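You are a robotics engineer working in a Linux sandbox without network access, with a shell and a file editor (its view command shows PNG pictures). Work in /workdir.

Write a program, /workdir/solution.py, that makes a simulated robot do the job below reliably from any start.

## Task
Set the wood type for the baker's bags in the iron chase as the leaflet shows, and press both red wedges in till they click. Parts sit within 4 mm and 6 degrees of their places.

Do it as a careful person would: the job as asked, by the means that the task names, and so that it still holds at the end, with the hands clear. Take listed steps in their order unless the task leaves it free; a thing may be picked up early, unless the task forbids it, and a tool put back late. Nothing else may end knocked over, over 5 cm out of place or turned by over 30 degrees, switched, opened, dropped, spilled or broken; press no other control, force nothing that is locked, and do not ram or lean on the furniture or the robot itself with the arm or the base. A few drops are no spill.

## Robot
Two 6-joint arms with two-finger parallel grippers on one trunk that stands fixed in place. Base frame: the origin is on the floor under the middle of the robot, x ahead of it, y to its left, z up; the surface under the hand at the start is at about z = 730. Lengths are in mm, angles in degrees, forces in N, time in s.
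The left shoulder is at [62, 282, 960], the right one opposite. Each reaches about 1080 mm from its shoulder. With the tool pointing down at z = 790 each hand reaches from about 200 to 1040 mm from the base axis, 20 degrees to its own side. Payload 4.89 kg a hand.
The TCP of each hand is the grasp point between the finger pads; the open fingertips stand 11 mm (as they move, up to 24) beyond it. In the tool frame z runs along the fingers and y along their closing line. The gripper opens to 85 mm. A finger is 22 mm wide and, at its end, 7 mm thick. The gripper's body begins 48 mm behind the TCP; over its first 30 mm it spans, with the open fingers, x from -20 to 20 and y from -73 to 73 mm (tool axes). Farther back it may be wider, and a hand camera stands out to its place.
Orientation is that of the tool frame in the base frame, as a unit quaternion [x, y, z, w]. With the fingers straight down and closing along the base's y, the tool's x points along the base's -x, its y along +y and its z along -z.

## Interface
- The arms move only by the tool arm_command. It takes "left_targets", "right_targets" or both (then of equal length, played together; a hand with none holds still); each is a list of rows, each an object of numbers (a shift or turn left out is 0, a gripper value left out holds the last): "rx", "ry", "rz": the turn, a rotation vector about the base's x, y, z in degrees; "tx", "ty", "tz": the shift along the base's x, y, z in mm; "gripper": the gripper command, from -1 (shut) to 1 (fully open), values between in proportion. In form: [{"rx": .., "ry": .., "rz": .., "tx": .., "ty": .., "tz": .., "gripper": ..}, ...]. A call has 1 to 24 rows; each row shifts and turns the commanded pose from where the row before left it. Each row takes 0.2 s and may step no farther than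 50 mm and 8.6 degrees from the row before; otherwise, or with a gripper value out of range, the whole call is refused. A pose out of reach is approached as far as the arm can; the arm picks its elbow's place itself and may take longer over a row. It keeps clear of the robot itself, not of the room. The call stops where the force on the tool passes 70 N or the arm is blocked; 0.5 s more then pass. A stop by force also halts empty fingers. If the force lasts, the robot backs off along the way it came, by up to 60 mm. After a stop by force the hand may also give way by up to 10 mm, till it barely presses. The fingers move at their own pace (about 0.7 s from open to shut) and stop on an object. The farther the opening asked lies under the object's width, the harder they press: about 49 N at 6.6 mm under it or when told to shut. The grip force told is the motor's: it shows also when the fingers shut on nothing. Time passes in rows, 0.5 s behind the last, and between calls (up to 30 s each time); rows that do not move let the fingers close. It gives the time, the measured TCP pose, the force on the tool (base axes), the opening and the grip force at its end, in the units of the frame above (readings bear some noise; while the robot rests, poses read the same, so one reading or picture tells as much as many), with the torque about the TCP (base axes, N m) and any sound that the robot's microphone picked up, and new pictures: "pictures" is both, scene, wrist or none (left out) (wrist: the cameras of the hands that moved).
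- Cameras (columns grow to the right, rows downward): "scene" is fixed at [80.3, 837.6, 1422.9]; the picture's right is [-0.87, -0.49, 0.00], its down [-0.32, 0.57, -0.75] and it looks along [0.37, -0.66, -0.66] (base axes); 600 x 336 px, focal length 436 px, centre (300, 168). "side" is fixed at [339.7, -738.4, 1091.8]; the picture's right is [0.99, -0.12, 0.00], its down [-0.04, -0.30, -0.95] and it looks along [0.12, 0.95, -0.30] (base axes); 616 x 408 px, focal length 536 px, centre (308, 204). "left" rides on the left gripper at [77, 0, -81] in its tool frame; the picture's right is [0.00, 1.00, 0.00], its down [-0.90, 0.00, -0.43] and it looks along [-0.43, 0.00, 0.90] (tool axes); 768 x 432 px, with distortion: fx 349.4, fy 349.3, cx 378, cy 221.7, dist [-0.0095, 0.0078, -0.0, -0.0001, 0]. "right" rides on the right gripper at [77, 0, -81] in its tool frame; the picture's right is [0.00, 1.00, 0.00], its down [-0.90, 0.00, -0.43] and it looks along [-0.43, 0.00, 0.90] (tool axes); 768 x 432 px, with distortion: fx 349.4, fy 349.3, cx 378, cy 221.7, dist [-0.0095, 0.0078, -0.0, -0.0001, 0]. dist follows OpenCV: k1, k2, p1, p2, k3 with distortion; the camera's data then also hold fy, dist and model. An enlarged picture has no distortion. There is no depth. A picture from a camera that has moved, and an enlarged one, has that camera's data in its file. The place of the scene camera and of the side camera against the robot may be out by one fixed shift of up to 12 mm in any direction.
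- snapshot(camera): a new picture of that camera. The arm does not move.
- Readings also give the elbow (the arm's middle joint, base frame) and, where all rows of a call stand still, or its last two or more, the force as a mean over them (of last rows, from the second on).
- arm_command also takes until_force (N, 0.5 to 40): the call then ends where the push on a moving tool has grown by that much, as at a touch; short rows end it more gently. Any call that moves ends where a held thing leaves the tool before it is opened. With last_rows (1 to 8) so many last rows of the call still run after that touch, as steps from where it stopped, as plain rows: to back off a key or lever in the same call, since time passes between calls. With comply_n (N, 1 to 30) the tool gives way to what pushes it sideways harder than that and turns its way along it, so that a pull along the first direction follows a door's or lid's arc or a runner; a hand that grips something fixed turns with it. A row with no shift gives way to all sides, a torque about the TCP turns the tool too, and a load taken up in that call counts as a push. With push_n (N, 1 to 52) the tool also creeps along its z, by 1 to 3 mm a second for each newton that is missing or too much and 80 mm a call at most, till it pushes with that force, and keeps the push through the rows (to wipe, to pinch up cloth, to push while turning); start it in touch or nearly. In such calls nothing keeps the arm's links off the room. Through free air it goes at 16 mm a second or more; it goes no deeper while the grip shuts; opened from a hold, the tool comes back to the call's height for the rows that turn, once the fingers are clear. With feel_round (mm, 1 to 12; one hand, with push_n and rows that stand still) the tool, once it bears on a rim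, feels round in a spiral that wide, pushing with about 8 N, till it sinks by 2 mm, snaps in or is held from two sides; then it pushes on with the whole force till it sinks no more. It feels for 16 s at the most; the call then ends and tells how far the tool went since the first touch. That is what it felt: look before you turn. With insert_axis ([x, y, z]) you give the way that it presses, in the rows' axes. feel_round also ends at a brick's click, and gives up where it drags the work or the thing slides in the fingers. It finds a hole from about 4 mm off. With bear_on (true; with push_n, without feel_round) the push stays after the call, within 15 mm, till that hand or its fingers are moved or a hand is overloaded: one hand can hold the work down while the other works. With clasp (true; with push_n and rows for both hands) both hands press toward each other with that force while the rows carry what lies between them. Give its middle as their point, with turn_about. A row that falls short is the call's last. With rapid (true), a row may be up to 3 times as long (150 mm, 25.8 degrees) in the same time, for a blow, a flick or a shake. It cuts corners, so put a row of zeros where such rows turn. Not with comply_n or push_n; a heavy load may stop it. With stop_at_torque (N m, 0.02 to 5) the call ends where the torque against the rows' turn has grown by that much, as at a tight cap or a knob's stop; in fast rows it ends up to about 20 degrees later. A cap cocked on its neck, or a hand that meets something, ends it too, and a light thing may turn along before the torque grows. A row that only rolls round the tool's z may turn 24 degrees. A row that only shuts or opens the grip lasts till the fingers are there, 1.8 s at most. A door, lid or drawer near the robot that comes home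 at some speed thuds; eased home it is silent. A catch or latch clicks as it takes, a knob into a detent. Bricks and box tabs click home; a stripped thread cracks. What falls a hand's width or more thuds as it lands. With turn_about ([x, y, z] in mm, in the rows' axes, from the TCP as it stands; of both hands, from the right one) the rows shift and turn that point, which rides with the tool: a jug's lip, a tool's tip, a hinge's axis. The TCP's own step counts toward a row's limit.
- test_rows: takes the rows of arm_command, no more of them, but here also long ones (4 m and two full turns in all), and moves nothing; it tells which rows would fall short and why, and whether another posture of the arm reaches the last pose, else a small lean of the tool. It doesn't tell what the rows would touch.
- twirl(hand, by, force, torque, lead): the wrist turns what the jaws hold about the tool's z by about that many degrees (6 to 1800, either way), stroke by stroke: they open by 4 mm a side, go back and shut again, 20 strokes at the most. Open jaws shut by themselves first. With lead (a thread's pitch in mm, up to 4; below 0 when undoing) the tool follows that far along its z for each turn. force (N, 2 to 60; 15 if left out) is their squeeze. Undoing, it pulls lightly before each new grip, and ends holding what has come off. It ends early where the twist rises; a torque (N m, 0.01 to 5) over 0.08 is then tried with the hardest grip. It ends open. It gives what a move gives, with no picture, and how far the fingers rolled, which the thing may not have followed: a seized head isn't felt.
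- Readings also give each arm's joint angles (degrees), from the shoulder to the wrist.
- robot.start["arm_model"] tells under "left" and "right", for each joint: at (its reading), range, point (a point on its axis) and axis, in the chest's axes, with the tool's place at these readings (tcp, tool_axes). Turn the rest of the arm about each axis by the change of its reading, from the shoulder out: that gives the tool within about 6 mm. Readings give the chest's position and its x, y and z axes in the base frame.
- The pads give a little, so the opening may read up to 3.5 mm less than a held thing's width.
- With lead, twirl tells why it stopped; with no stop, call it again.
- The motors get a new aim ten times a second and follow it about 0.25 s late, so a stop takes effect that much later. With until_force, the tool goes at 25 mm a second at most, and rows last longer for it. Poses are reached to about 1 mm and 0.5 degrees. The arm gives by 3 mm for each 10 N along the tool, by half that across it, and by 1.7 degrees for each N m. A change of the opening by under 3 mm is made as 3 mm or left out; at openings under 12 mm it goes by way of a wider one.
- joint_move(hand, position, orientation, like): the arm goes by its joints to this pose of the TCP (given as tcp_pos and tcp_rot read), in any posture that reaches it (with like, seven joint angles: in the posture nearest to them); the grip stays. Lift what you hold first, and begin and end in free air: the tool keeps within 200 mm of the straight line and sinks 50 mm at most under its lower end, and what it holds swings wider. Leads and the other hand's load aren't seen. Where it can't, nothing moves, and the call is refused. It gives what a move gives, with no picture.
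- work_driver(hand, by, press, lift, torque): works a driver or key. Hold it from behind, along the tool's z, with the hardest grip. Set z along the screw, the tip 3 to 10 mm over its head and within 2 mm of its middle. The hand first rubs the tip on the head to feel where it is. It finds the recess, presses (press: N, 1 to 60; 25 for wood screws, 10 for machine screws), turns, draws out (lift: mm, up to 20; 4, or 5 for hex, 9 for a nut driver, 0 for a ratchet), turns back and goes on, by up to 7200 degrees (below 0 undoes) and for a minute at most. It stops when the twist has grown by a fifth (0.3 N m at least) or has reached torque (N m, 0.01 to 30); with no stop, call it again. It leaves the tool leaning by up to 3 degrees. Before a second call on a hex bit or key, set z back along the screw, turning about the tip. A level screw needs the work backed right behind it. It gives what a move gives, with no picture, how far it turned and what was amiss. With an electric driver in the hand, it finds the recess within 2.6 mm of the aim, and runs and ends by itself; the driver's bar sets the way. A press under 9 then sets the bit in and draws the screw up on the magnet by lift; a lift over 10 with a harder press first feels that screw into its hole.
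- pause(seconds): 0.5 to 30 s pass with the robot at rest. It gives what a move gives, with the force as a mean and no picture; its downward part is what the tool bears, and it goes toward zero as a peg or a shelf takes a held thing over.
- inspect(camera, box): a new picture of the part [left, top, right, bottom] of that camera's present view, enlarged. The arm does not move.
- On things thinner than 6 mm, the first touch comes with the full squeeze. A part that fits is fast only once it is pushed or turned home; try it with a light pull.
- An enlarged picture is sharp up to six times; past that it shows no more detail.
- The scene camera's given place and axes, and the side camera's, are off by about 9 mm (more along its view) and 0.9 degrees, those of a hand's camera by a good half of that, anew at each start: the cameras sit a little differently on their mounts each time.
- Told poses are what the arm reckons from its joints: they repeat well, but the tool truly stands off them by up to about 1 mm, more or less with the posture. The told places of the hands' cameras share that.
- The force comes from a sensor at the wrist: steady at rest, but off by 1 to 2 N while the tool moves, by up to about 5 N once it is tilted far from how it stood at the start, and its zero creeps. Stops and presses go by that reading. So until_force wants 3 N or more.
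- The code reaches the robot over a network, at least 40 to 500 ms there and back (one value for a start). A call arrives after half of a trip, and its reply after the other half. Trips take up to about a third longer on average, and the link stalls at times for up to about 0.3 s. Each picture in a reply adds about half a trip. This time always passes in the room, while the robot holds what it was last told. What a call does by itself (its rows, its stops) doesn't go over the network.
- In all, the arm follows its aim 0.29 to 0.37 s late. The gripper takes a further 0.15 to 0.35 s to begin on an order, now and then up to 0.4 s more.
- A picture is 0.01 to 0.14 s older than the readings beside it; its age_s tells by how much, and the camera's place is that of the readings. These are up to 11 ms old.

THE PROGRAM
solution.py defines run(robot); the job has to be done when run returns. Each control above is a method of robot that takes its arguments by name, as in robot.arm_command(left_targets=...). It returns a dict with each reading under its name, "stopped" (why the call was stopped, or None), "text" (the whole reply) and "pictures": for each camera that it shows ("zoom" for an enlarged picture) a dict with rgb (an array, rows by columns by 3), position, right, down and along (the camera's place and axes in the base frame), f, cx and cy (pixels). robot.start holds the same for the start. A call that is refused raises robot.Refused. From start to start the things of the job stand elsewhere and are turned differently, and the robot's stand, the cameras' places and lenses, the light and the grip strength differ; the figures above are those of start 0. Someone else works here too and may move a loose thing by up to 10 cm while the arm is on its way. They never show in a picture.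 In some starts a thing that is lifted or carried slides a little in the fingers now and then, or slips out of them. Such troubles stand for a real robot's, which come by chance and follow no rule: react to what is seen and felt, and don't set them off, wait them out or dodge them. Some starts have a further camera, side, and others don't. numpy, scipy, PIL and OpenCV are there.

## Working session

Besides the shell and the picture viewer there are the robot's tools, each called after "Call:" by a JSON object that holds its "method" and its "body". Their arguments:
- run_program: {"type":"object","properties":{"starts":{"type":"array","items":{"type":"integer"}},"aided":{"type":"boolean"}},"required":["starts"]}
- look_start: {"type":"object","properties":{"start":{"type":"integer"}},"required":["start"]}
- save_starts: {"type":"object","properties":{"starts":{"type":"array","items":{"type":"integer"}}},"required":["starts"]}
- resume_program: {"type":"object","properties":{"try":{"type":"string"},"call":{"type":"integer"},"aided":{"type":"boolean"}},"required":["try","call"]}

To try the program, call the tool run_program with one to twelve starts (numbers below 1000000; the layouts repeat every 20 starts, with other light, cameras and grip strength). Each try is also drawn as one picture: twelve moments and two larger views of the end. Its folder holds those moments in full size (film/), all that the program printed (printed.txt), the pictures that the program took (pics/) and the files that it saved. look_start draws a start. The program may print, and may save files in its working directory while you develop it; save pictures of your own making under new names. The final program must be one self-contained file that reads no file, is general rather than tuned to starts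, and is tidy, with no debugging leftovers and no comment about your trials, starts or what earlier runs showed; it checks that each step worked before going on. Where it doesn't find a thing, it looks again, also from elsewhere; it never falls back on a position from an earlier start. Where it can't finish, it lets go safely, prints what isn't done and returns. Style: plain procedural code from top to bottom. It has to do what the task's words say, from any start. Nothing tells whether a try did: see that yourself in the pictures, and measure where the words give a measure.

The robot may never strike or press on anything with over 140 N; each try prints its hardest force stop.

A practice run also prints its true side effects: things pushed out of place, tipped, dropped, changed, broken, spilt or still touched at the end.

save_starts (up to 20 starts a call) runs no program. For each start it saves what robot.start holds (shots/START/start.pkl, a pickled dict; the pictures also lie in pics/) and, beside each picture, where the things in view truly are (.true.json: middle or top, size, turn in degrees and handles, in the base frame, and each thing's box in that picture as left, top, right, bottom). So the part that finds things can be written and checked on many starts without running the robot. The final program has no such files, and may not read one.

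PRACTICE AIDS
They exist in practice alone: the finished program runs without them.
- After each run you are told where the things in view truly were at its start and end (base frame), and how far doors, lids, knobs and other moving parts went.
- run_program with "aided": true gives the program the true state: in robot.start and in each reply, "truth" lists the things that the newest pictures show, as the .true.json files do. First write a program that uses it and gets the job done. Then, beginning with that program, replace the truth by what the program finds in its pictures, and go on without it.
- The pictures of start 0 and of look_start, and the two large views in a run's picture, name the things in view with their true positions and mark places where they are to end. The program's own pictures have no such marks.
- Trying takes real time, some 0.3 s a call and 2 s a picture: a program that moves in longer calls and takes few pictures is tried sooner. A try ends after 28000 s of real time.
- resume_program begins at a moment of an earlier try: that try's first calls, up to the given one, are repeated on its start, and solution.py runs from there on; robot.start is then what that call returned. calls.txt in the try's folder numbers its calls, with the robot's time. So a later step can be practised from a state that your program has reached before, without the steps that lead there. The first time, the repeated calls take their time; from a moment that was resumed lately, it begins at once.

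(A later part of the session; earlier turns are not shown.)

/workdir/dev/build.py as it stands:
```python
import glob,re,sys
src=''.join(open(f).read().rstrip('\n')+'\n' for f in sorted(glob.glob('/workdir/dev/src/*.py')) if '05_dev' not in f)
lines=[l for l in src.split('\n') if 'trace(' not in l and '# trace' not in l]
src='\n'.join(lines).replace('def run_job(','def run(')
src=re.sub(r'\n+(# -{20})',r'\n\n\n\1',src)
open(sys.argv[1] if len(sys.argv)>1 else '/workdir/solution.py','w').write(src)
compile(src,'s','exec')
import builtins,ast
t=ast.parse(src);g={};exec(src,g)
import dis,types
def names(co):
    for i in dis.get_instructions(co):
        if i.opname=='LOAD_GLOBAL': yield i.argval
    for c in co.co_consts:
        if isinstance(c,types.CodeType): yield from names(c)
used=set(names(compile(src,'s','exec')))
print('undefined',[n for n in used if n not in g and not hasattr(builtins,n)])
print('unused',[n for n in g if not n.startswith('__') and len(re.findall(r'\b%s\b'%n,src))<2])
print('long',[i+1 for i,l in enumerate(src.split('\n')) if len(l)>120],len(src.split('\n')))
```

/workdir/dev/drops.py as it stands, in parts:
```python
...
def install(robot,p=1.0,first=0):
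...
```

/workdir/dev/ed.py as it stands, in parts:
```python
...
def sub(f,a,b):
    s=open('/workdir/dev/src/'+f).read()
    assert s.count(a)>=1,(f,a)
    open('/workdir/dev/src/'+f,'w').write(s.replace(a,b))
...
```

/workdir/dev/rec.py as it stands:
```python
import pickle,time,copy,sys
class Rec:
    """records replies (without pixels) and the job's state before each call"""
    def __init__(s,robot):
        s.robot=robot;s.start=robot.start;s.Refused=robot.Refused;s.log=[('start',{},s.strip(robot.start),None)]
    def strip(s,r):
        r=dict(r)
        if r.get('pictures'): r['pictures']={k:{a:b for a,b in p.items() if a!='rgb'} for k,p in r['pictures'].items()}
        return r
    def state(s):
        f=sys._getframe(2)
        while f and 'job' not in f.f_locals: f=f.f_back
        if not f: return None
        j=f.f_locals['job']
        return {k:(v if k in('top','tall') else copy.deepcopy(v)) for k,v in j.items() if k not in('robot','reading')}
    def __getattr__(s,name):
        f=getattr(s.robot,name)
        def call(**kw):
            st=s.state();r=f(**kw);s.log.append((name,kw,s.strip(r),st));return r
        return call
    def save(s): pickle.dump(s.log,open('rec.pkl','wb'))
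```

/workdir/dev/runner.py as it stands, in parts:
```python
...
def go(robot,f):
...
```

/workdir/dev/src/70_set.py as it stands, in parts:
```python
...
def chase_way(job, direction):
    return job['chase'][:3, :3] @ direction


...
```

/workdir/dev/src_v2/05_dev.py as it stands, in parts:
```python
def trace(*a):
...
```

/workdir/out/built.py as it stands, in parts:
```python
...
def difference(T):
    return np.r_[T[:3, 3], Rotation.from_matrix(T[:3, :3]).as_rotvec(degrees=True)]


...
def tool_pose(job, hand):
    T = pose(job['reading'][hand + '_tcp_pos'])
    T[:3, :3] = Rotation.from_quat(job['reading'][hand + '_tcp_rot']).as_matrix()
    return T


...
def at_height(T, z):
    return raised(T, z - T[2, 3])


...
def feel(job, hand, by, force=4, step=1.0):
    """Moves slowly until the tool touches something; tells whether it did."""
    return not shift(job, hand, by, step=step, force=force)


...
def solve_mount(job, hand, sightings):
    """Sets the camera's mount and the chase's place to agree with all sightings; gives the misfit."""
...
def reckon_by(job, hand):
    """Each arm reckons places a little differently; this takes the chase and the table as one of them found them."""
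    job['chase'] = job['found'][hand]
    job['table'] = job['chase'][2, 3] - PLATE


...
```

```bash
cd /workdir && sed -n 1290,1816p out/built.py
```

```text
    spot = find_spot(job, hand, kind, nearest_rest(kind, tool_pose(job, hand) @ inv(grip)), grip)
    if spot is None:
        raise GiveUp(f'there is no room to put the {name(kind)} down')
    put_down(job, spot)


def find_spot(job, hand, kind, T, grip, suits=lambda T: True):
    """A pose on the bare table, the same way up as T, that the hand gets to with this grip and that suits."""
    height_map = heights(job)
    T = raised(T, job['table'] - apply(T, MODELS[kind]['corners'])[:, 2].min())
    for xy in free_spots(job, MODELS[kind]['size'].max() / 2 + 45):
        spots = [moved_to(kind, T, xy, turn) for turn in range(0, 360, 30)]
        spots.sort(key=lambda spot: awkwardness(job, hand, spot @ grip))
        for spot in spots:
            if ease(job, hand, spot @ grip, height_map) >= 0 and suits(spot):
                return spot
    return None


def awkwardness(job, hand, T):
    """How far the tool's yaw is from straight ahead or, if the tool leans far, from straight across."""
    yaw, pitch, _ = tool_angles(job, hand, T)
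    return abs(abs(yaw - arm_heading(job, hand, T)) - 90 * (abs(pitch) > 25))


def set_aside(job, kind, T, suits=lambda T: True, look=True):
    """Moves a part to a bare place from where the next step can be done. Tight grips are felt for if none is free."""
    height_map, grips = heights(job), [grip for grip in any_grips(kind, T) if not has_failed(job, T @ grip)]
    grips.sort(key=lambda grip: not fingers_fit(job, kind, T, grip))
    ways = (choose_grip(job, [grip], [T], height_map) for grip in grips)
    for hand, grip in itertools.islice(filter(None, ways), 12):
        spot = find_spot(job, hand, kind, nearest_rest(kind, T), grip, suits)
        if spot is not None:
            take(job, hand, kind, T, grip, look)
            return put_down(job, spot)
    job['snags'] = []
    raise Mishap(f'the {name(kind)} lies where I cannot take it')


def slanted_grip(kind, T):
    """The grip for a quarter turn that brings the part's foot down, or nearer to that, and the turned pose."""
    foot = -T[:3, 2] if T[2, 2] > -0.5 else T[:3, int(kind == 'wedge')]
    corners, middle = apply(T, MODELS[kind]['corners']), middle_of(kind, T)
    tips = middle + foot * ((corners - middle) @ foot).max() - 12.5 * foot
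    tips[2] = max(corners[:, 2].min() + 8, corners[:, 2].max() - 13)
    across = np.cross((0, 0, 1), foot)
    tool = pointing(tips, heading(foot), -33) @ pose((0, 0, -fingertip(extent(kind, across @ T[:3, :3]))))
    return inv(T) @ tool, pose(middle) @ offset(np.r_[0, 0, 0, 90 * unit(across)]) @ pose(-middle) @ T


def turn_up(job, kind, T):
    """Gives a part that doesn't stand on its foot a quarter turn, by a slanted grip."""
    height_map = heights(job)

    def way_at(T):
        grip, _ = slanted_grip(kind, T)
        way = choose_grip(job, [grip], [T], height_map)
        return way if way and awkwardness(job, way[0], T @ grip) < 50 else None

    if way_at(T) is None or not fingers_fit(job, kind, T, way_at(T)[1]):
        return set_aside(job, kind, T, way_at)
    hand, grip = way_at(T)
    spot = find_spot(job, hand, kind, slanted_grip(kind, T)[1], grip)
    if spot is None:
        raise GiveUp(f'there is no room to turn the {name(kind)}')
    take(job, hand, kind, T, grip)
    put_down(job, spot)


# ---------------------------------------------------------------- setting the type

def leaflet_order():
    """The parts in the order of the leaflet, each with its place in the chase."""
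    order, y = [], HEAD_Y
    for word in ('FRESH', 'BREAD'):
        x = INNER_X
        for letter in word:
            order.append((letter, pose((x - WIDTHS[letter] / 2, y - BLOCK_DEPTH / 2, 0))))
            x -= WIDTHS[letter]
        order.append(('strip', pose((0, y - BLOCK_DEPTH - STRIP_SIDE / 2, 0))))
        y -= BLOCK_DEPTH + STRIP_SIDE
    return order + [('wedge', pose((x, NOTCH_Y + WEDGE_THICK / 2, 0))) for x in (NOTCH_X, -NOTCH_X)]


ORDER = leaflet_order()
FIRST_STRIP, LAST_STRIP = 5, 11


def misplacement(job, index, T):
    """The shift and turn by which the top of a part at T is off the place with that index."""
    kind, place = ORDER[index]
    top = pose((0, 0, MODELS[kind]['size'][2]))
    return min((difference(inv(job['chase'] @ place @ top) @ twin @ top) for twin in twins(kind, T)), key=norm)


def measure_chase(job, views, loose=()):
    """Measures the chase's place as the hand that took the pictures reckons it now; tells whether it is seen."""
    model = MODELS['chase']
    reckon_by(job, views[0]['hand'])
    T, quality = fit(views, model, about_middle(model, job['chase'], np.eye(4)), [2, 2, 0.12, 0.03, 0.03, 1],
                     forme(job)[1:] + list(loose), (1.2,))
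    if quality > 0.55:
        job['chase'] = pose((*T[:2, 3], job['chase'][2, 3]), 'z', heading(T[:, 0]))
    return quality > 0.55


def measure_parts(job, views, loose=(), shift=0):
    """Measures the parts set in the chase anew, searching `shift` round them; gives the indices of those seen."""
    seen = []
    for index, (kind, P) in enumerate(job['set']):
        last, others = job['chase'] @ P, forme(job, index) + list(loose)
        near = [view for view in views if len(visible_edges(view, MODELS[kind], last, others)['points']) > 40]
        fits = [fit_lying(near, kind, last, others)]
        if near and shift and fits[0][1] < 0.7:
            fits.append(fit_lying(near, kind, last, others, shift, 2 * shift))
        T, quality = max(fits, key=lambda found: found[1])
        if quality > 0.6:
            T = inv(job['chase']) @ T
            job['set'][index] = kind, pose((*T[:2, 3], P[2, 3]), 'z', heading(T[:, 0]))
            seen.append(index)
    return seen


def chase_way(job, direction):
    return job['chase'][:3, :3] @ direction


def held_pose(job):
    """The held part's pose in the chase."""
    return inv(job['chase']) @ tool_pose(job, job['held']['hand']) @ inv(job['held']['grip'])


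def tips_over_foot(job):
    """How high the fingertips' lowest corner is over the foot of the held part."""
    tip = fingertip(job['held']['width'])
    return apply(job['held']['grip'], [(-11, 0, tip), (11, 0, tip)])[:, 2].min()


def hold_at(job, P, **options):
    """Moves the held part to a pose in the chase."""
    return move(job, job['held']['hand'], job['chase'] @ P @ job['held']['grip'], **options)


def hover(job, place):
    """Brings the held part over its place, and measures it and the forme from there."""
    view = carry(job, job['chase'] @ place, 29)
    held, planned = job['held'], job['held']['grip']
    expect(measure_grip(job, view, forme(job)), 'the part has shifted in the fingers')
    slid = difference(held['grip'] @ inv(planned))
    expect(abs(slid[2]) < 3.5 and norm(slid[3:]) < 8, 'the part has slid in the fingers')
    in_hand = [(MODELS[held['kind']], view['tool'] @ inv(held['grip']))]
    if not measure_chase(job, [view], in_hand) and job['checked'] != len(job['set']):
        job['disturbed'] = True
        raise Mishap('the chase does not seem to be where it was')
    measure_parts(job, [view], in_hand)


def corners_set(job, indices):
    return np.vstack([apply(job['set'][i][1], MODELS[job['set'][i][0]]['corners']) for i in indices])


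def lower(job, xy, height):
    """Lowers the held part at xy to a height over the chase's floor, or to a touch; gives the height reached."""
    hold_at(job, pose((*xy, max(held_pose(job)[2, 3], height))), step=5, rest=1)
    hold_at(job, pose((*xy, height)), step=1.5, force=4)
    return held_pose(job)[2, 3]


def lower_between(job, xy, height, sidesteps, slack=2.5):
    """Lowers the held part, stepping aside where it lands on something.

    `sidesteps` gives the step to take for the height of the landing and the number of the attempt.
    """
    aim = np.array(xy, float)
    for attempt in range(6):
        reached = lower(job, aim, height)
        if reached < height + slack:
            return
        shift(job, job['held']['hand'], (0, 0, 3))
        aim = aim + sidesteps(reached, attempt)
    job['stray'], job['disturbed'] = (job['chase'] @ held_pose(job))[:2, 3], True
    raise Mishap('the part does not go down into its place')


def to_and_fro(step):
    return lambda reached, attempt: (step * (attempt + 1) * (-1) ** attempt, 0)


def slide(job, hand, direction, reach):
    """Slides along a direction in the chase until everything ahead is closed up; tells whether it is."""
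    touched = feel(job, hand, chase_way(job, np.array(direction) * reach), step=0.7)
    return touched


def set_block(job):
    """Lowers the held block near its place and slides it up to the line above and to its neighbour."""
    index, hand, half = len(job['set']), job['held']['hand'], WIDTHS[job['held']['kind']] / 2
    first_line = index < FIRST_STRIP
    beside = corners_set(job, [index - 1])[:, 0].min() if index % 6 else INNER_X
    above = HEAD_Y if first_line else corners_set(job, [FIRST_STRIP])[:, 1].min()
    gap = min(3, (beside - 2 * half + INNER_X) / 2)
    height = max(0.8, (WALL if first_line else STRIP_SIDE) + 1.5 - tips_over_foot(job))

    def sidesteps(reached, attempt):
        return (-0.8, -0.4) if reached > 17 else (0.8 if index % 6 else -0.8, -0.4)

    lower_between(job, (beside - half - gap, above - BLOCK_DEPTH / 2 - 3), height, sidesteps)
    left = ORDER[index][1][:3, 3] - held_pose(job)[:3, 3]
    if slide(job, hand, (0, 1, 0), left[1] + 6):
        shift(job, hand, chase_way(job, (0, -0.5, 0)))
    slide(job, hand, (1, 0, 0), left[0] + 6)


def set_strip(job):
    """Lowers the held strip near its line.

    There is no room for fingers beside the last strip. It is slid up to its line over the walls, one end is
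    dipped into the slot and slid up to the side wall, and from there it drops in.
    """
    index, hand = len(job['set']), job['held']['hand']
    line = corners_set(job, range(index - 5, index))[:, 1].min() - STRIP_SIDE / 2
    if index == FIRST_STRIP:
        return lower_between(job, (0, line - 19), 0.3, to_and_fro(1.2), 6)
    height = max(BLOCK_HEIGHT + 2.5 - tips_over_foot(job), WALL + 1.5)
    lower_between(job, (-4, line - 2), height, to_and_fro(0.9))
    slide(job, hand, (0, 1, 0), ORDER[index][1][1, 3] - line + 8)
    over = (-4, held_pose(job)[1, 3] - 1.3, height)
    hold_at(job, pose(over), rest=1)
    expect(hold_at(job, pose(over, 'y', 5.5), step=0.8, force=4) and slide(job, hand, (1, 0, 0), 11),
           'the strip does not dip into its slot')
    shift(job, hand, chase_way(job, (-0.8, 0, 0)), rest=2)


def set_wedge(job):
    """Lowers the held wedge into its notch until it bears."""
    x = ORDER[len(job['set'])][1][0, 3]
    lower_between(job, (x, NOTCH_Y + 7), max(3, STRIP_SIDE + 1.5 - tips_over_foot(job)), to_and_fro(0.6))


def push(job, start, direction, reach):
    """Comes down with shut fingers, clear of a point in the chase, and slides along a direction past that point."""
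    grips = [pointing(np.add(start, (0, 0, fingertip(0))) - 17 * np.array(direction), heading(direction) + turn)
             for turn in (-90, 90)]
    way = choose_grip(job, grips, [job['chase']], heights(job))
    expect(way, 'I cannot reach the chase with shut fingers')
    hand = way[0]
    reckon_by(job, hand)
    tool = job['chase'] @ way[1]
    if travel(job, hand, at_height(tool, cruise(job)), grip=0) and move(job, hand, tool, step=4, force=5):
        slide(job, hand, direction, reach + 10)
        shift(job, hand, chase_way(job, -2 * np.array(direction)))
    rise(job, hand)


def setting_grips(index, T):
    """The grips with which a part can be set: the fingers have to stay over the walls and the parts beside it.

    A strip is taken a little off its middle, so that the camera sees both of its ends.
    """
    kind = ORDER[index][0]
    if kind == 'strip':
        return top_grips(kind, T, 1, 10 if index == FIRST_STRIP else 5, -4)
    return top_grips(kind, T, 0, 7) if kind == 'wedge' else top_grips(kind, T, 1, 10)


def count_as_set(job, T):
    """Counts the next part as set if its pose T is near enough to its place; tells whether it is."""
    kind, place = ORDER[len(job['set'])]
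    error = misplacement(job, len(job['set']), T)
    if (abs(error) > ((2.5, 3.6, 4, 15, 2.5, 2.5) if kind == 'strip' else (2.5, 2.5, 3, 6, 6, 5))).any():
        return False
    job['set'].append((kind, place @ pose((*error[:2], 1.3 * (kind == 'wedge')), 'z', error[5])))
    return True


def pinpoint(job, kind, xy):
    """The pose of a part that lies near xy, any way up, from three close pictures; None if they show none."""
    views, model, bodies = look_round(job, xy, 235, (-100, 0, 100)), MODELS[kind], surroundings(job)
    T, share = locate(views, kind, bodies, job['table'], xy, 35)
    fits = [fit(views, model, about_middle(model, start, np.eye(4)), [5, 5, 5, lean, lean, 5], bodies, (4, 3, 1.6))
            for start, lean in ((nearest_rest(kind, T), 0.2), (nearest_rest(kind, T), 5), (T, 5))]
    sharp, quality = fits[np.argmax([quality for _, quality in fits] + np.array([0.06, 0, 0]))]
    return None if share < 0.1 else sharp if quality > 0.5 else T


def confirm(job, hand, kind, near):
    """Looks whether the part just let go, at the pose `near`, sits in its place."""
    model, yaw = MODELS[kind], tool_angles(job, hand, job['aim'][hand])[0]
    if kind == 'strip':
        T = pinpoint(job, kind, near[:2, 3])
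    else:
        target = viewpoint(job, hand, near[:3, 3], yaw, 205, (0, 10, -12))
        view = look_from(job, hand, job['aim'][hand] if target is None else target, grip=85)
        measure_chase(job, [view], [(model, near)])
        measure_parts(job, [view], [(model, near)])
        T, _ = fit_lying([view], kind, near, forme(job), 2, 3)
        T, quality = refit([view], model, about_middle(model, T, job['chase']), [5, 5, 1, 0.3, 0.3, 5], forme(job))
        T = T if quality > 0.6 else None
    if T is None or not count_as_set(job, T):
        job['stray'] = near[:2, 3]
        raise Mishap(f'the {name(kind)} does not seem to sit in its place')


def set_next(job):
    """One step towards setting the next part of the leaflet."""
    index = len(job['set'])
    kind, place = ORDER[index]
    T = find_part(job, kind)
    if T[2, 2] < 0.7:
        return turn_up(job, kind, T)
    height_map = heights(job)

    def way_at(T):
        return choose_grip(job, setting_grips(index, T), [T, job['chase'] @ place], height_map)

    if way_at(T) is None or not fingers_fit(job, kind, T, way_at(T)[1]):
        return set_aside(job, kind, T, way_at)
    hand, grip = way_at(T)
    take(job, hand, kind, T, grip)
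    hover(job, place)
    dict(strip=set_strip, wedge=set_wedge).get(kind, set_block)(job)
    near = pose((*held_pose(job)[:2, 3], 1.3 * (kind == 'wedge')))
    let_go(job, hand, extent(kind, grip[:3, 1]) + 6)
    if index == FIRST_STRIP:
        push(job, (0, near[1, 3] - STRIP_SIDE / 2, 7), (0, 1, 0), place[1, 3] - near[1, 3] + 6)
    confirm(job, hand, kind, job['chase'] @ (place if kind == 'strip' else near))


def press_wedge(job, index):
    """Presses a wedge down with shut fingers, harder and harder until it clicks."""
    job['presses'][index] = job['presses'].get(index, 0) + 1
    place = at_height(job['set'][index][1], 0)
    grips = [pointing((0, 0, WEDGE_HEIGHT + fingertip(0)), yaw) for yaw in (90, 270)]
    way = choose_grip(job, grips, [job['chase'] @ place], heights(job))
    expect(way, 'I cannot reach the wedge to press it')
    hand = way[0]
    reckon_by(job, hand)
    tool = job['chase'] @ place @ way[1]
    expect(travel(job, hand, at_height(tool, cruise(job)), grip=0), 'the way to the wedge is blocked')
    touched = not move(job, hand, raised(tool, 6), step=4, force=5) or feel(job, hand, (0, 0, -10))
    for force in (15, 27, 39, 47, 52) if touched else ():
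        command(job, hand, [dict(tx=0)] * 8, push_n=force)
        if job['clicked']:
            break
    job['aim'][hand] = tool_pose(job, hand)
    rise(job, hand)
    expect(job['clicked'], 'the wedge did not click')
    job['locked'].add(index)
    job['set'][index], job['clicked'] = ('wedge', place), False


# ---------------------------------------------------------------- when a part has fallen

def find_stray(job, kind, xy):
    """The rough pose of a part that fell near xy, or None. The chase is searched first."""
    views = look_round(job, xy, 290, (-45, 45))
    for centre, radius in ((job['chase'][:2, 3], 125), (xy, 170)):
        if norm(centre - xy) < 260:
            T, share = locate(views, kind, surroundings(job), job['table'], centre, radius)
            if share > 0.12:
                return T
    return None


def lies_free(job, kind, T):
    """Whether the part has nothing but bare table under and round it."""
    model = MODELS[kind]
    room = apply(T, model['middle'] + box(*(span(size / 2 + 12, 5) for size in model['size'])))
    return (surface(surroundings(job), room[:, :2], job['table']) <= job['table']).all()


def sweep_in(job, T):
    """Sweeps a strip off the wall that it hangs on, or up to its line; tells whether it lay near enough for that."""
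    index = len(job['set'])
    error, foot = misplacement(job, index, T), ORDER[index][1][1, 3] - STRIP_SIDE / 2
    if abs(error[0]) > 25 or not -25 < error[1] < 3 or abs(error[5]) > 12 or error[2] > WALL + 5:
        return False
    corners, over = apply(inv(job['chase']) @ T, MODELS['strip']['corners']), STRIP_SIDE + 1.5
    x, y, _ = corners[corners[:, 1].argmin()]
    if y < FOOT_Y - 1 or error[2] < 4 or abs(error[0]) < 0.8:
        push(job, (np.clip(x, -25, 25), y, 7 if index == FIRST_STRIP else over), (0, 1, 0), foot + 3 - y)
    else:
        side = np.sign(error[0])
        x, y, _ = corners[corners[:, 0] * side > 0].mean(0)
        push(job, (x + side, min(y, foot + 1.5), over), (-side, 0, 0), abs(x) - LINE_LENGTH / 2 + 3)
    return True


def recover(job):
    """Looks for the part that went astray, and fetches it out if it lies in the chase or on other things."""
    kind = ORDER[len(job['set'])][0]
    T = find_stray(job, kind, job['stray'])
    if T is not None and lies_free(job, kind, T):
        note_part(job, kind, T)
    elif T is not None:
        job['stray'] = middle_of(kind, T)[:2]
        job['disturbed'] |= in_chase(job, job['stray'], 30)
        T = pinpoint(job, kind, job['stray'])
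        if T is not None and not count_as_set(job, T):
            if kind == 'strip' and sweep_in(job, T):
                return
            set_aside(job, kind, T, look=False)
    job['stray'] = None


def find_chase_again(job):
    """Looks from high up whether the chase has been moved, and where to."""
    views = look_round(job, job['chase'][:2, 3], 340, (-40, 40))
    grid = [span(120, 6), span(120, 6), [0], [0], [0], span(16, 4)]
    T, _ = search(views, MODELS['chase'], job['chase'], np.eye(4), grid, forme(job)[1:], 4)
    T, quality = fit_lying(views, 'chase', T, forme(dict(job, chase=T))[1:], 6, 4)
    change = pose((*T[:2, 3], job['chase'][2, 3]), 'z', heading(T[:, 0])) @ inv(job['chase'])
    if quality > 0.55:
        job['found'] = {hand: change @ chase for hand, chase in job['found'].items()}
        reckon_by(job, views[0]['hand'])


def look_forme_over(job):
    """Measures the chase and all that is set; gives the indices of the parts that are not seen in their places."""
    for last_look in (False, True):
        views = look_round(job, job['chase'][:2, 3], 225, (-90, 0, 90))
        if measure_chase(job, views) or last_look:
            break
        find_chase_again(job)
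    seen = measure_parts(job, views, shift=12)
    errors = [misplacement(job, index, job['chase'] @ P) for index, (_, P) in enumerate(job['set'])]
    return [index for index, off in enumerate(errors) if index not in seen or norm(off[:2]) > 4 or abs(off[5]) > 6]


def straighten(job):
    """Looks the forme over after a mishap in it, and closes the open line up if that was knocked apart."""
    job['disturbed'], job['checked'] = False, len(job['set'])
    look_forme_over(job)
    if job['set'] and job['set'][-1][0] in WIDTHS:
        (kind, P), place = job['set'][-1], ORDER[len(job['set']) - 1][1]
        end = corners_set(job, [-1])[:, 0].min()
        gap = place[0, 3] - WIDTHS[kind] / 2 - end
        if gap > 1.5:
            push(job, (end, P[1, 3], WALL + 1.5), (1, 0, 0), gap + 3)
            look_forme_over(job)


# ---------------------------------------------------------------- the job

def survey(job):
    """Finds the chase, measures both cameras by it and lists the loose things."""
    table, mounts = job['table'], job['mount']
    for attempt in range(4):
        job['table'], job['mount'] = table, dict(mounts)
        views = overview(job, attempt)
        job['chase'] = find_chase(views, table)
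        if job['chase'] is not None and all(measure_camera(job, hand, 0.13 * attempt) for hand in HANDS):
            if norm(job['found']['left'][:3, 3] - job['found']['right'][:3, 3]) < 4:
                return chart_table(job, views)
    raise GiveUp('I cannot get a good look at the chase')


def next_step(job):
    """Does what is due next; tells whether nothing is left to do."""
    loose_wedges = [index for index in range(LAST_STRIP + 1, len(job['set']))
                    if index not in job['locked'] and job['presses'].get(index, 0) < 3]
    if job['held']:
        put_back(job)
    elif job['stray'] is not None:
        recover(job)
    elif job['disturbed']:
        straighten(job)
    elif loose_wedges:
        press_wedge(job, loose_wedges[0])
    elif len(job['set']) < len(ORDER):
        set_next(job)
    else:
        job['amiss'] = look_forme_over(job)
        return True
    return False


def work(job):
    survey(job)
    progress, steps = None, 0
    while True:
        now = len(job['set']), len(job['locked'])
        progress, steps = now, steps + 1 if now == progress else 0
        if steps > 30:
            raise GiveUp('the same step keeps going wrong')
        try:
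            if steps and steps % 8 == 0 and not job['held']:
                chart_table(job, overview(job, steps // 8))
            if next_step(job):
                return
        except Mishap as mishap:
            print(f'Trying again: {mishap}.')


def clear_away(job):
    """Puts down what is still held, if need be where it is, and takes both hands clear."""
    for way in (put_back, put_back, set_down_here):
        if job['held']:
            with contextlib.suppress(GiveUp, Mishap):
                way(job)
    for hand in HANDS:
        park(job, hand)


def set_down_here(job):
    held = job['held']
    feel(job, held['hand'], (0, 0, job['table'] - job['aim'][held['hand']][2, 3]), step=3)
    let_go(job, held['hand'], held['width'] + 8)


def report(job):
    undone = [f'the {name(kind)} (part {index + 1}) is not {"set" if index >= len(job["set"]) else "seen in its place"}'
              for index, (kind, _) in enumerate(ORDER) if index >= len(job['set']) or index in job['amiss']]
    undone += [f'wedge {index - LAST_STRIP} has not clicked in'
               for index in range(LAST_STRIP + 1, len(ORDER)) if index not in job['locked']]
    print('Not done: ' + '; '.join(undone) + '.' if undone else 'FRESH BREAD is set, and both wedges have clicked in.')


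def run(robot):
    job = begin(robot)
    try:
        work(job)
    except (GiveUp, robot.Refused) as reason:
        print(f'Giving up: {reason}.')
    clear_away(job)
    report(job)
```

```bash
cd /workdir && cat dev/drops.py && cat dev/runner.py && cat dev/ed.py && grep -n "touched = feel\|misfit = solve" -A2 dev/src/*.py
```

```text
import lib,numpy as np
from lib import *
def install(robot,p=1.0,first=0):
    rng=np.random.default_rng(int(robot.start['pictures']['left']['rgb'][::7,::7].sum()))
    done=set();orig=lib.hover
    def hover(job,place):
        i=len(job['set'])
        if i in done or i<first or rng.random()>p:
            done.add(i);return orig(job,place)
        done.add(i);held=job['held'];hand=held['hand']
        near=rng.random()<.5
        xy=place[:2,3]+rng.normal(0,5,2) if near else rng.uniform(-85,85,2)
        P=pose((*xy,0),'z',rng.normal(0,2 if near else 25))
        tool=at_height(job['chase']@P@held['grip'],cruise(job)-(rng.uniform(0,18) if near else 0))
        if not reaches(job,hand,tool): return orig(job,place)
        travel(job,hand,at_height(tool,cruise(job)));move(job,hand,tool)
        job['held']=None
        v=np.zeros(2) if near else rng.normal(0,12,2)
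        shift(job,hand,(*v*4,0),step=max(1,norm(v)),grip=held['width']+14)
        job['stray']=tool_pose(job,hand)[:2,3]
        trace('TESTDROP',held['kind'],i,near,difference(P)[[0,1,5]],v)
        raise Mishap('test drop')
    lib.hover=hover
def shove(job):
    way=choose_grip(job,[pointing((0,OUTER_Y+20,5+fingertip(0)),a) for a in (0,180)],[job['chase']],heights(job))
    h=way[0];tool=job['chase']@way[1]
    travel(job,h,at_height(tool,cruise(job)),grip=0);move(job,h,tool,step=4,force=5)
    feel(job,h,chase_way(job,np.array([0,-30,0])),force=35)
    trace('SHOVE',difference(inv(job['chase'])@tool_pose(job,h)),job['reading'][h+'_ft_force'])
    shift(job,h,chase_way(job,np.array([0,8,0])));rise(job,h);park(job,h)
import sys,traceback,time
sys.path.insert(0,'/workdir/dev')
import lib
from rec import Rec
def go(robot,f):
    r=Rec(robot);r.lines=[];lib.REC=r;t=time.time()
    try: f(r)
    except Exception:
        e=traceback.format_exc();r.lines.append(e);print(e[-600:])
    finally:
        r.lines.append('real %.0f cpu %.0f'%(time.time()-t,time.process_time()))
        r.save();open('trace.txt','w').write('\n'.join(r.lines)+'\n')
import re
def sub(f,a,b):
    s=open('/workdir/dev/src/'+f).read()
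    assert s.count(a)>=1,(f,a)
    open('/workdir/dev/src/'+f,'w').write(s.replace(a,b))
def fn(f,name,new):
    s=open('/workdir/dev/src/'+f).read()+'\n\n'
    m=re.search(r'^def %s\(.*?\n\n\n+'%name,s,flags=re.S|re.M); assert m,name
    s=s[:m.start()]+(new.strip('\n')+'\n\n\n' if new else '')+s[m.end():]
    open('/workdir/dev/src/'+f,'w').write(s.rstrip('\n')+'\n')
dev/src/50_survey.py:92:    touched = feel(job, hand, (0, 0, -22))
dev/src/50_survey.py-93-    floor = tool_pose(job, hand)[2, 3] - fingertip(0)
dev/src/50_survey.py-94-    rise(job, hand)
--
dev/src/50_survey.py:97:        misfit = solve_mount(job, hand, sightings)
dev/src/50_survey.py-98-        job['found'][hand] = job['chase']
dev/src/50_survey.py-99-        reckon_by(job, hand)
--
dev/src/70_set.py:127:    touched = feel(job, hand, chase_way(job, np.array(direction) * reach), step=0.7)
dev/src/70_set.py-128-    trace('slide', direction, touched, difference(inv(job['chase']) @ tool_pose(job, hand))[:3], job['reading'][hand + '_ft_force'])
dev/src/70_set.py-129-    return touched
```

```bash
cd /workdir && sed -n 95,102p dev/src/50_survey.py && python - <<'E'
import sys; sys.path.insert(0,'dev')
from ed import *
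sub('70_set.py',"""    touched = feel(job, hand, chase_way(job, np.array(direction) * reach), step=0.7)
    trace('slide', direction, touched, difference(inv(job['chase']) @ tool_pose(job, hand))[:3], job['reading'][hand + '_ft_force'])
    return touched""","""    return feel(job, hand, chase_way(job, np.array(direction) * reach), step=0.7)""")
E
grep -n "trace(" dev/src/50_survey.py
cat > solution.py <<'E'
import sys; sys.path.insert(0,'/workdir/dev')
from runner import go
import lib, drops
def run(robot):
    drops.install(robot,0.55,5)
    go(robot,lib.run_job)
E
```

```text
    if touched:
        job['chase'] = at_height(job['chase'], floor)
        misfit = solve_mount(job, hand, sightings)
        job['found'][hand] = job['chase']
        reckon_by(job, hand)
        trace('camera', hand, difference(job['mount'][hand]), 'chase', difference(job['chase']), 'misfit', misfit, len(sightings))
    return touched

100:        trace('camera', hand, difference(job['mount'][hand]), 'chase', difference(job['chase']), 'misfit', misfit, len(sightings))
```

```bash
cd /workdir && grep -h "camera" runs/01[5679]*/trace.txt | grep -o "misfit.*" | sort | awk '{print $2}' | sort -n | tail -5; grep -h "camera" runs/01[5679]*/trace.txt | wc -l
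```

```text
0.24
0.25
0.26
0.34
0.37
34
```

```bash
cd /workdir && python - <<'E'
import sys; sys.path.insert(0,'dev')
from ed import *
sub('50_survey.py',"""    if touched:
        job['chase'] = at_height(job['chase'], floor)
        misfit = solve_mount(job, hand, sightings)
        job['found'][hand] = job['chase']
        reckon_by(job, hand)
        trace('camera', hand, difference(job['mount'][hand]), 'chase', difference(job['chase']), 'misfit', misfit, len(sightings))
    return touched
""","""    if not touched:
        return False
    job['chase'] = at_height(job['chase'], floor)
    misfit = solve_mount(job, hand, sightings)
    job['found'][hand] = job['chase']
    reckon_by(job, hand)
    trace('camera', hand, difference(job['mount'][hand]), 'chase', difference(job['chase']), 'misfit', misfit, len(sightings))
    return misfit < 0.6
""")
E
python dev/build.py out/built.py
```

```text
undefined []
unused ['run']
long [] 1816
```

Call:
{"method": "run_program", "body": {"starts": [3,6,9,12]}}

```text
start 3: the program ran to its end; ended at 1999 s after 711 calls; force stops 0; side effects: none; picture: runs/020_start3/film.png
truly, at the start (base frame, mm): iron chase middle [772.0, 39.0, 742.0], turned 107.0 degrees; letter f block middle [528.0, 12.0, 742.0], turned -24.0 degrees; letter r block middle [728.0, 257.0, 742.0], turned 41.0 degrees; letter e block middle [800.0, -238.0, 742.0], turned -17.0 degrees; letter s block middle [659.0, -260.0, 742.0], turned -132.0 degrees; letter h block middle [734.0, -129.0, 742.0], turned 89.0 degrees; spacer strip middle [486.0, 291.0, 737.0], turned -135.0 degrees; letter b block middle [602.0, 180.0, 742.0], turned -78.0 degrees; letter r block middle [682.0, 351.0, 742.0], turned 51.0 degrees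; letter e block middle [734.0, 184.0, 742.0], turned 109.0 degrees; letter a block middle [649.0, -164.0, 742.0], turned -75.0 degrees; letter d block middle [619.0, 82.0, 742.0], turned 79.0 degrees; spacer strip middle [695.0, -388.0, 737.0], turned 177.0 degrees; locking wedge middle [694.0, 419.0, 737.0], turned 7.0 degrees; locking wedge middle [604.0, -52.0, 737.0], turned 18.0 degrees; letter n block middle [668.0, -105.0, 742.0], turned -88.0 degrees
truly, at the end (base frame, mm): iron chase middle [772.0, 39.0, 742.0], turned 107.0 degrees; letter f block middle [715.0, 81.0, 754.0], turned 107.0 degrees; letter r block middle [723.0, 55.0, 754.0], turned 107.0 degrees; letter e block middle [786.0, 45.0, 754.0], turned 107.0 degrees; letter s block middle [738.0, 4.0, 754.0], turned -73.0 degrees; letter h block middle [747.0, -23.0, 754.0], turned 107.0 degrees; spacer strip middle [759.0, 34.0, 749.0], turned -73.0 degrees; letter b block middle [770.0, 97.0, 754.0], turned 107.0 degrees; letter r block middle [778.0, 71.0, 754.0], turned 107.0 degrees; letter e block middle [731.0, 30.0, 754.0], turned 107.0 degrees; letter a block middle [794.0, 19.0, 754.0], turned 107.0 degrees; letter d block middle [802.0, -8.0, 754.0], turned 107.0 degrees; spacer strip middle [814.0, 52.0, 749.0], turned 107.0 degrees; locking wedge middle [838.0, 22.0, 753.0], turned 107.0 degrees; locking wedge middle [818.0, 89.0, 753.0], turned 107.0 degrees
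Trying again: the strip does not seem to sit in its place.
Trying again: test drop.
Trying again: test drop.
Trying again: test drop.
Trying again: the part has slid in the fingers.
Trying again: the part has slid in the fingers.
Trying again: the part has slid in the fingers.
Trying again: the part has slid in the fingers.
Trying again: the part has slid in the fingers.
Trying again: the part has slid in the fingers.
Trying again: test drop.
FRESH BREAD is set, and both wedges have clicked in.

start 6: the program ran to its end; ended at 1491 s after 572 calls; force stops 0; side effects: none; picture: runs/020_start6/film.png
truly, at the start (base frame, mm): iron chase middle [707.0, -106.0, 742.0], turned -161.0 degrees; letter f block middle [563.0, -53.0, 742.0], turned -179.0 degrees; letter r block middle [565.0, 269.0, 742.0], turned -114.0 degrees; letter e block middle [556.0, -133.0, 742.0], turned -25.0 degrees; letter s block middle [523.0, -477.0, 742.0], turned 87.0 degrees; letter h block middle [675.0, -522.0, 742.0], turned 31.0 degrees; spacer strip middle [729.0, 206.0, 737.0], turned -6.0 degrees; letter b block middle [507.0, 81.0, 742.0], turned 12.0 degrees; letter r block middle [601.0, 175.0, 742.0], turned 105.0 degrees; letter e block middle [447.0, 255.0, 742.0], turned 73.0 degrees; letter a block middle [755.0, -335.0, 742.0], turned 90.0 degrees; letter d block middle [602.0, 95.0, 742.0], turned 178.0 degrees; spacer strip middle [617.0, -406.0, 737.0], turned 162.0 degrees; locking wedge middle [709.0, 288.0, 737.0], turned -42.0 degrees; locking wedge middle [438.0, -240.0, 737.0], turned 54.0 degrees; letter p block middle [540.0, -255.0, 742.0], turned -94.0 degrees
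truly, at the end (base frame, mm): iron chase middle [707.0, -106.0, 742.0], turned -161.0 degrees; letter f block middle [667.0, -164.0, 754.0], turned -161.0 degrees; letter r block middle [692.0, -155.0, 754.0], turned -161.0 degrees; letter e block middle [717.0, -147.0, 754.0], turned -161.0 degrees; letter s block middle [742.0, -138.0, 754.0], turned 19.0 degrees; letter h block middle [769.0, -128.0, 754.0], turned -161.0 degrees; spacer strip middle [710.0, -119.0, 749.0], turned 19.0 degrees; letter b block middle [649.0, -110.0, 754.0], turned -161.0 degrees; letter r block middle [674.0, -101.0, 754.0], turned -161.0 degrees; letter e block middle [700.0, -92.0, 754.0], turned -161.0 degrees; letter a block middle [725.0, -84.0, 754.0], turned -161.0 degrees; letter d block middle [752.0, -74.0, 754.0], turned -161.0 degrees; spacer strip middle [692.0, -64.0, 749.0], turned 20.0 degrees; locking wedge middle [720.0, -39.0, 753.0], turned 19.0 degrees; locking wedge middle [654.0, -62.0, 753.0], turned -161.0 degrees; letter p block middle [540.0, -255.0, 742.0], turned -94.0 degrees
Trying again: the letter R is no longer where it was.
Trying again: test drop.
Trying again: test drop.
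FRESH BREAD is set, and both wedges have clicked in.

start 9: the program ran to its end; ended at 1676 s after 609 calls; force stops 0; side effects: none; picture: runs/020_start9/film.png
truly, at the start (base frame, mm): iron chase middle [636.0, -50.0, 742.0], turned -90.0 degrees; letter f block middle [415.0, 327.0, 742.0], turned 98.0 degrees; letter r block middle [404.0, -7.0, 742.0], turned -139.0 degrees; letter e block middle [702.0, -231.0, 742.0], turned 177.0 degrees; letter s block middle [471.0, -47.0, 742.0], turned -10.0 degrees; letter h block middle [506.0, -403.0, 742.0], turned -167.0 degrees; spacer strip middle [618.0, 209.0, 737.0], turned -166.0 degrees; letter b block middle [630.0, 324.0, 742.0], turned 55.0 degrees; letter r block middle [685.0, 88.0, 742.0], turned 98.0 degrees; letter e block middle [779.0, -100.0, 742.0], turned -15.0 degrees; letter a block middle [763.0, -220.0, 742.0], turned 149.0 degrees; letter d block middle [724.0, 312.0, 742.0], turned -122.0 degrees; spacer strip middle [711.0, -347.0, 737.0], turned 140.0 degrees; locking wedge middle [663.0, 139.0, 737.0], turned 27.0 degrees; locking wedge middle [456.0, -236.0, 737.0], turned -126.0 degrees; letter n block middle [618.0, -205.0, 742.0], turned -88.0 degrees
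truly, at the end (base frame, mm): iron chase middle [636.0, -50.0, 742.0], turned -90.0 degrees; letter f block middle [678.0, -106.0, 754.0], turned -90.0 degrees; letter r block middle [678.0, -80.0, 754.0], turned -90.0 degrees; letter e block middle [621.0, -52.0, 754.0], turned -90.0 degrees; letter s block middle [678.0, -27.0, 754.0], turned -90.0 degrees; letter h block middle [678.0, 2.0, 754.0], turned 90.0 degrees; spacer strip middle [649.0, -50.0, 749.0], turned 90.0 degrees; letter b block middle [621.0, -106.0, 754.0], turned -90.0 degrees; letter r block middle [621.0, -79.0, 754.0], turned -90.0 degrees; letter e block middle [678.0, -53.0, 754.0], turned -90.0 degrees; letter a block middle [621.0, -25.0, 754.0], turned -90.0 degrees; letter d block middle [621.0, 3.0, 754.0], turned -90.0 degrees; spacer strip middle [592.0, -49.0, 749.0], turned -90.0 degrees; locking wedge middle [577.0, -85.0, 753.0], turned -90.0 degrees; locking wedge middle [577.0, -15.0, 753.0], turned 90.0 degrees; letter p block middle [540.0, -205.0, 742.0], turned -94.0 degrees
Trying again: test drop.
Trying again: test drop.
Trying again: test drop.
Trying again: test drop.
Trying again: test drop.
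FRESH BREAD is set, and both wedges have clicked in.

start 12: the program ran to its end; ended at 1433 s after 479 calls; force stops 0; side effects: none; picture: runs/020_start12/film.png
truly, at the start (base frame, mm): iron chase middle [729.0, -32.0, 742.0], turned 13.0 degrees; letter f block middle [467.0, 354.0, 742.0], turned 64.0 degrees; letter r block middle [627.0, 207.0, 742.0], turned 56.0 degrees; letter e block middle [498.0, -99.0, 742.0], turned -68.0 degrees; letter s block middle [567.0, -275.0, 742.0], turned 159.0 degrees; letter h block middle [731.0, -354.0, 742.0], turned 130.0 degrees; spacer strip middle [656.0, 135.0, 737.0], turned 10.0 degrees; letter b block middle [644.0, 307.0, 742.0], turned -11.0 degrees; letter r block middle [734.0, 322.0, 742.0], turned -51.0 degrees; letter e block middle [377.0, 157.0, 742.0], turned 154.0 degrees; letter a block middle [390.0, -206.0, 742.0], turned -63.0 degrees; letter d block middle [857.0, 172.0, 742.0], turned 68.0 degrees; spacer strip middle [634.0, -316.0, 737.0], turned 99.0 degrees; locking wedge middle [457.0, 248.0, 737.0], turned -133.0 degrees; locking wedge middle [819.0, -179.0, 737.0], turned -134.0 degrees; letter p block middle [540.0, -205.0, 742.0], turned -94.0 degrees
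truly, at the end (base frame, mm): iron chase middle [729.0, -32.0, 742.0], turned 13.0 degrees; letter f block middle [775.0, 21.0, 754.0], turned 13.0 degrees; letter r block middle [749.0, 16.0, 754.0], turned 13.0 degrees; letter e block middle [723.0, 10.0, 754.0], turned 13.0 degrees; letter s block middle [697.0, 4.0, 754.0], turned -167.0 degrees; letter h block middle [669.0, -2.0, 754.0], turned -167.0 degrees; spacer strip middle [727.0, -19.0, 749.0], turned -167.0 degrees; letter b block middle [787.0, -34.0, 754.0], turned 13.0 degrees; letter r block middle [760.0, -40.0, 754.0], turned 13.0 degrees; letter e block middle [734.0, -46.0, 754.0], turned 13.0 degrees; letter a block middle [708.0, -52.0, 754.0], turned 13.0 degrees; letter d block middle [680.0, -58.0, 754.0], turned 13.0 degrees; spacer strip middle [738.0, -75.0, 749.0], turned 13.0 degrees; locking wedge middle [776.0, -82.0, 753.0], turned -168.0 degrees; locking wedge middle [707.0, -97.0, 753.0], turned -167.0 degrees; letter p block middle [540.0, -205.0, 742.0], turned -94.0 degrees
Trying again: the letter S is no longer where it was.
Trying again: the strip does not seem to sit in its place.
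Trying again: test drop.
Trying again: test drop.
FRESH BREAD is set, and both wedges have clicked in.
```

```bash
cd /workdir && grep -n -B7 -A9 "strip does not seem" runs/020_start3/trace.txt | cut -c1-220; echo ======; grep -n -B7 -A9 "strip does not seem" runs/020_start12/trace.txt | cut -c1-220
```

```text
60-[130] gripped 14.80 15.00 36.30 [-0.14  0.24 -0.57  0.05 -0.11 -0.04]
61-[133] in hand 0.97 [-0.11 -0.04 -0.08 -0.    0.1  -0.07]
62-[133] chase 0.86 [ 0.12  0.07  0.   -0.    0.    0.  ]
63-[133] set F?(0.0 -0.6 0.1) R?(0.1 -0.4 0.1) E(0.1 -0.1 -0.0) S(0.2 -0.6 -0.3) H(0.2 -0.4 0.1)
64-[135] lower [ 0.   -6.21] 0.30 -> [ 0.03 -6.26  1.71 -0.18  0.07 -0.19] None
65-[148] pinpoint strip 0.89 [-0.69 14.26  2.43  4.78 -1.66  0.05] edges [0.71, 0.77, 0.84] [ 1.48  0.8   2.19  0.49  1.07 -0.05]
66-[148] error strip [ 0.59  0.06  4.66  5.27 -0.59  0.06]
67:[148] MISHAP the strip does not seem to sit in its place
68-[150] stray strip 125 0.87 [760.19  33.81 741.91  -0.87   0.45 -73.22] from [ 1.41 -0.63]
69-[153] pinpoint strip 0.90 [-0.33 13.9   2.06  3.67 -1.47 -0.01] edges [0.71, 0.87, 0.78] [ 1.21  2.39  2.67  6.52  0.64 -0.07]
70-[153] error strip [ 0.6   0.08  4.67 10.19 -0.83  0.03]
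71-[161] stray strip 125 0.87 [760.08  33.82 741.79  -0.88   0.74 -73.11] from [-0.08 -0.02]
72-[164] pinpoint strip 0.90 [ 0.6  14.25  1.28  4.53  0.73  0.05] edges [0.76, 0.86, 0.73] [ 0.29 -0.43  2.23 -4.04 -0.92  0.08]
73-[164] error strip [ 0.86  0.02  3.47  0.49 -0.2   0.11]
74-[168] chase 0.92 [ 0.05 -0.25 -0.02  0.    0.   -0.  ]
75-[168] set F(-0.3 -0.1 -0.0) R(-0.1 -0.1 0.0) E(-0.0 -0.1 0.0) S(-0.1 -0.1 -0.3) H(-0.1 -0.1 -0.0) s(-0.6 0.5 0.0)
76-[169] examine B read B 0.94 0.99 [602.35 180.18 730.01   0.    -0.   -78.39]
======
63-[136] gripped 14.80 15.00 58.80 [-0.55 -0.1  -0.18  0.12 -0.1   0.2 ]
64-[139] in hand 0.98 [-0.05 -0.3  -0.09 -0.   -0.22 -0.37]
65-[139] chase 0.98 [ 0.35 -0.29  0.05 -0.    0.   -0.  ]
66-[139] set F?(0.1 -1.0 -0.1) R?(0.2 -0.3 0.2) E(0.4 0.1 -0.2) S(0.4 -0.3 -0.5) H(0.2 -0.2 -0.3)
67-[141] lower [ 0.   -6.56] 0.30 -> [ 0.16 -6.5   0.02 -0.11 -0.11  0.13] None
68-[154] pinpoint strip 0.98 [  0.02  -1.13   2.01  -2.38   4.29 179.63] edges [0.93, 0.94, 0.95] [ 0.69  0.   -0.77 -2.75 -1.58  0.39]
69-[154] error strip [ -0.63 -14.66   1.22   0.01   0.07   0.08]
70:[154] MISHAP the strip does not seem to sit in its place
71-[156] stray strip 125 0.97 [ 727.93  -33.07  744.07    3.23   -2.3  -167.16] from [  2.19 -14.71]
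72-[159] pinpoint strip 0.97 [-1.24 -0.82  1.42  0.67 -1.25  0.01] edges [0.93, 0.93, 0.92] [ 0.66 -0.28 -0.12 -0.7   1.31  0.06]
73-[159] error strip [ -0.56 -14.59   1.31  -0.03   0.06   0.07]
74-[168] stray strip 125 0.96 [725.74 -17.3  742.81   2.85   1.14  12.19] from [-1.68 15.23]
75-[171] pinpoint strip 0.93 [ -1.19  13.97   1.6   -2.43  -1.2  179.64] edges [0.92, 0.93, 0.9] [-0.8   0.08 -0.35  0.76 -1.57  0.31]
76-[171] error strip [-0.38  0.39  1.26  0.01  0.02 -0.03]
77-[175] chase 0.92 [ 0.01  0.05 -0.14  0.    0.   -0.01]
78-[175] set F(-0.2 0.0 -0.0) R(-0.1 0.0 0.0) E(0.0 -0.0 0.1) S(-0.1 -0.0 -0.2) H(-0.2 -0.1 -0.0) s(0.3 0.2 0.1)
79-[178] examine B read B 0.94 0.96 [644.38 307.2  730.01   0.     0.   -11.04]
```

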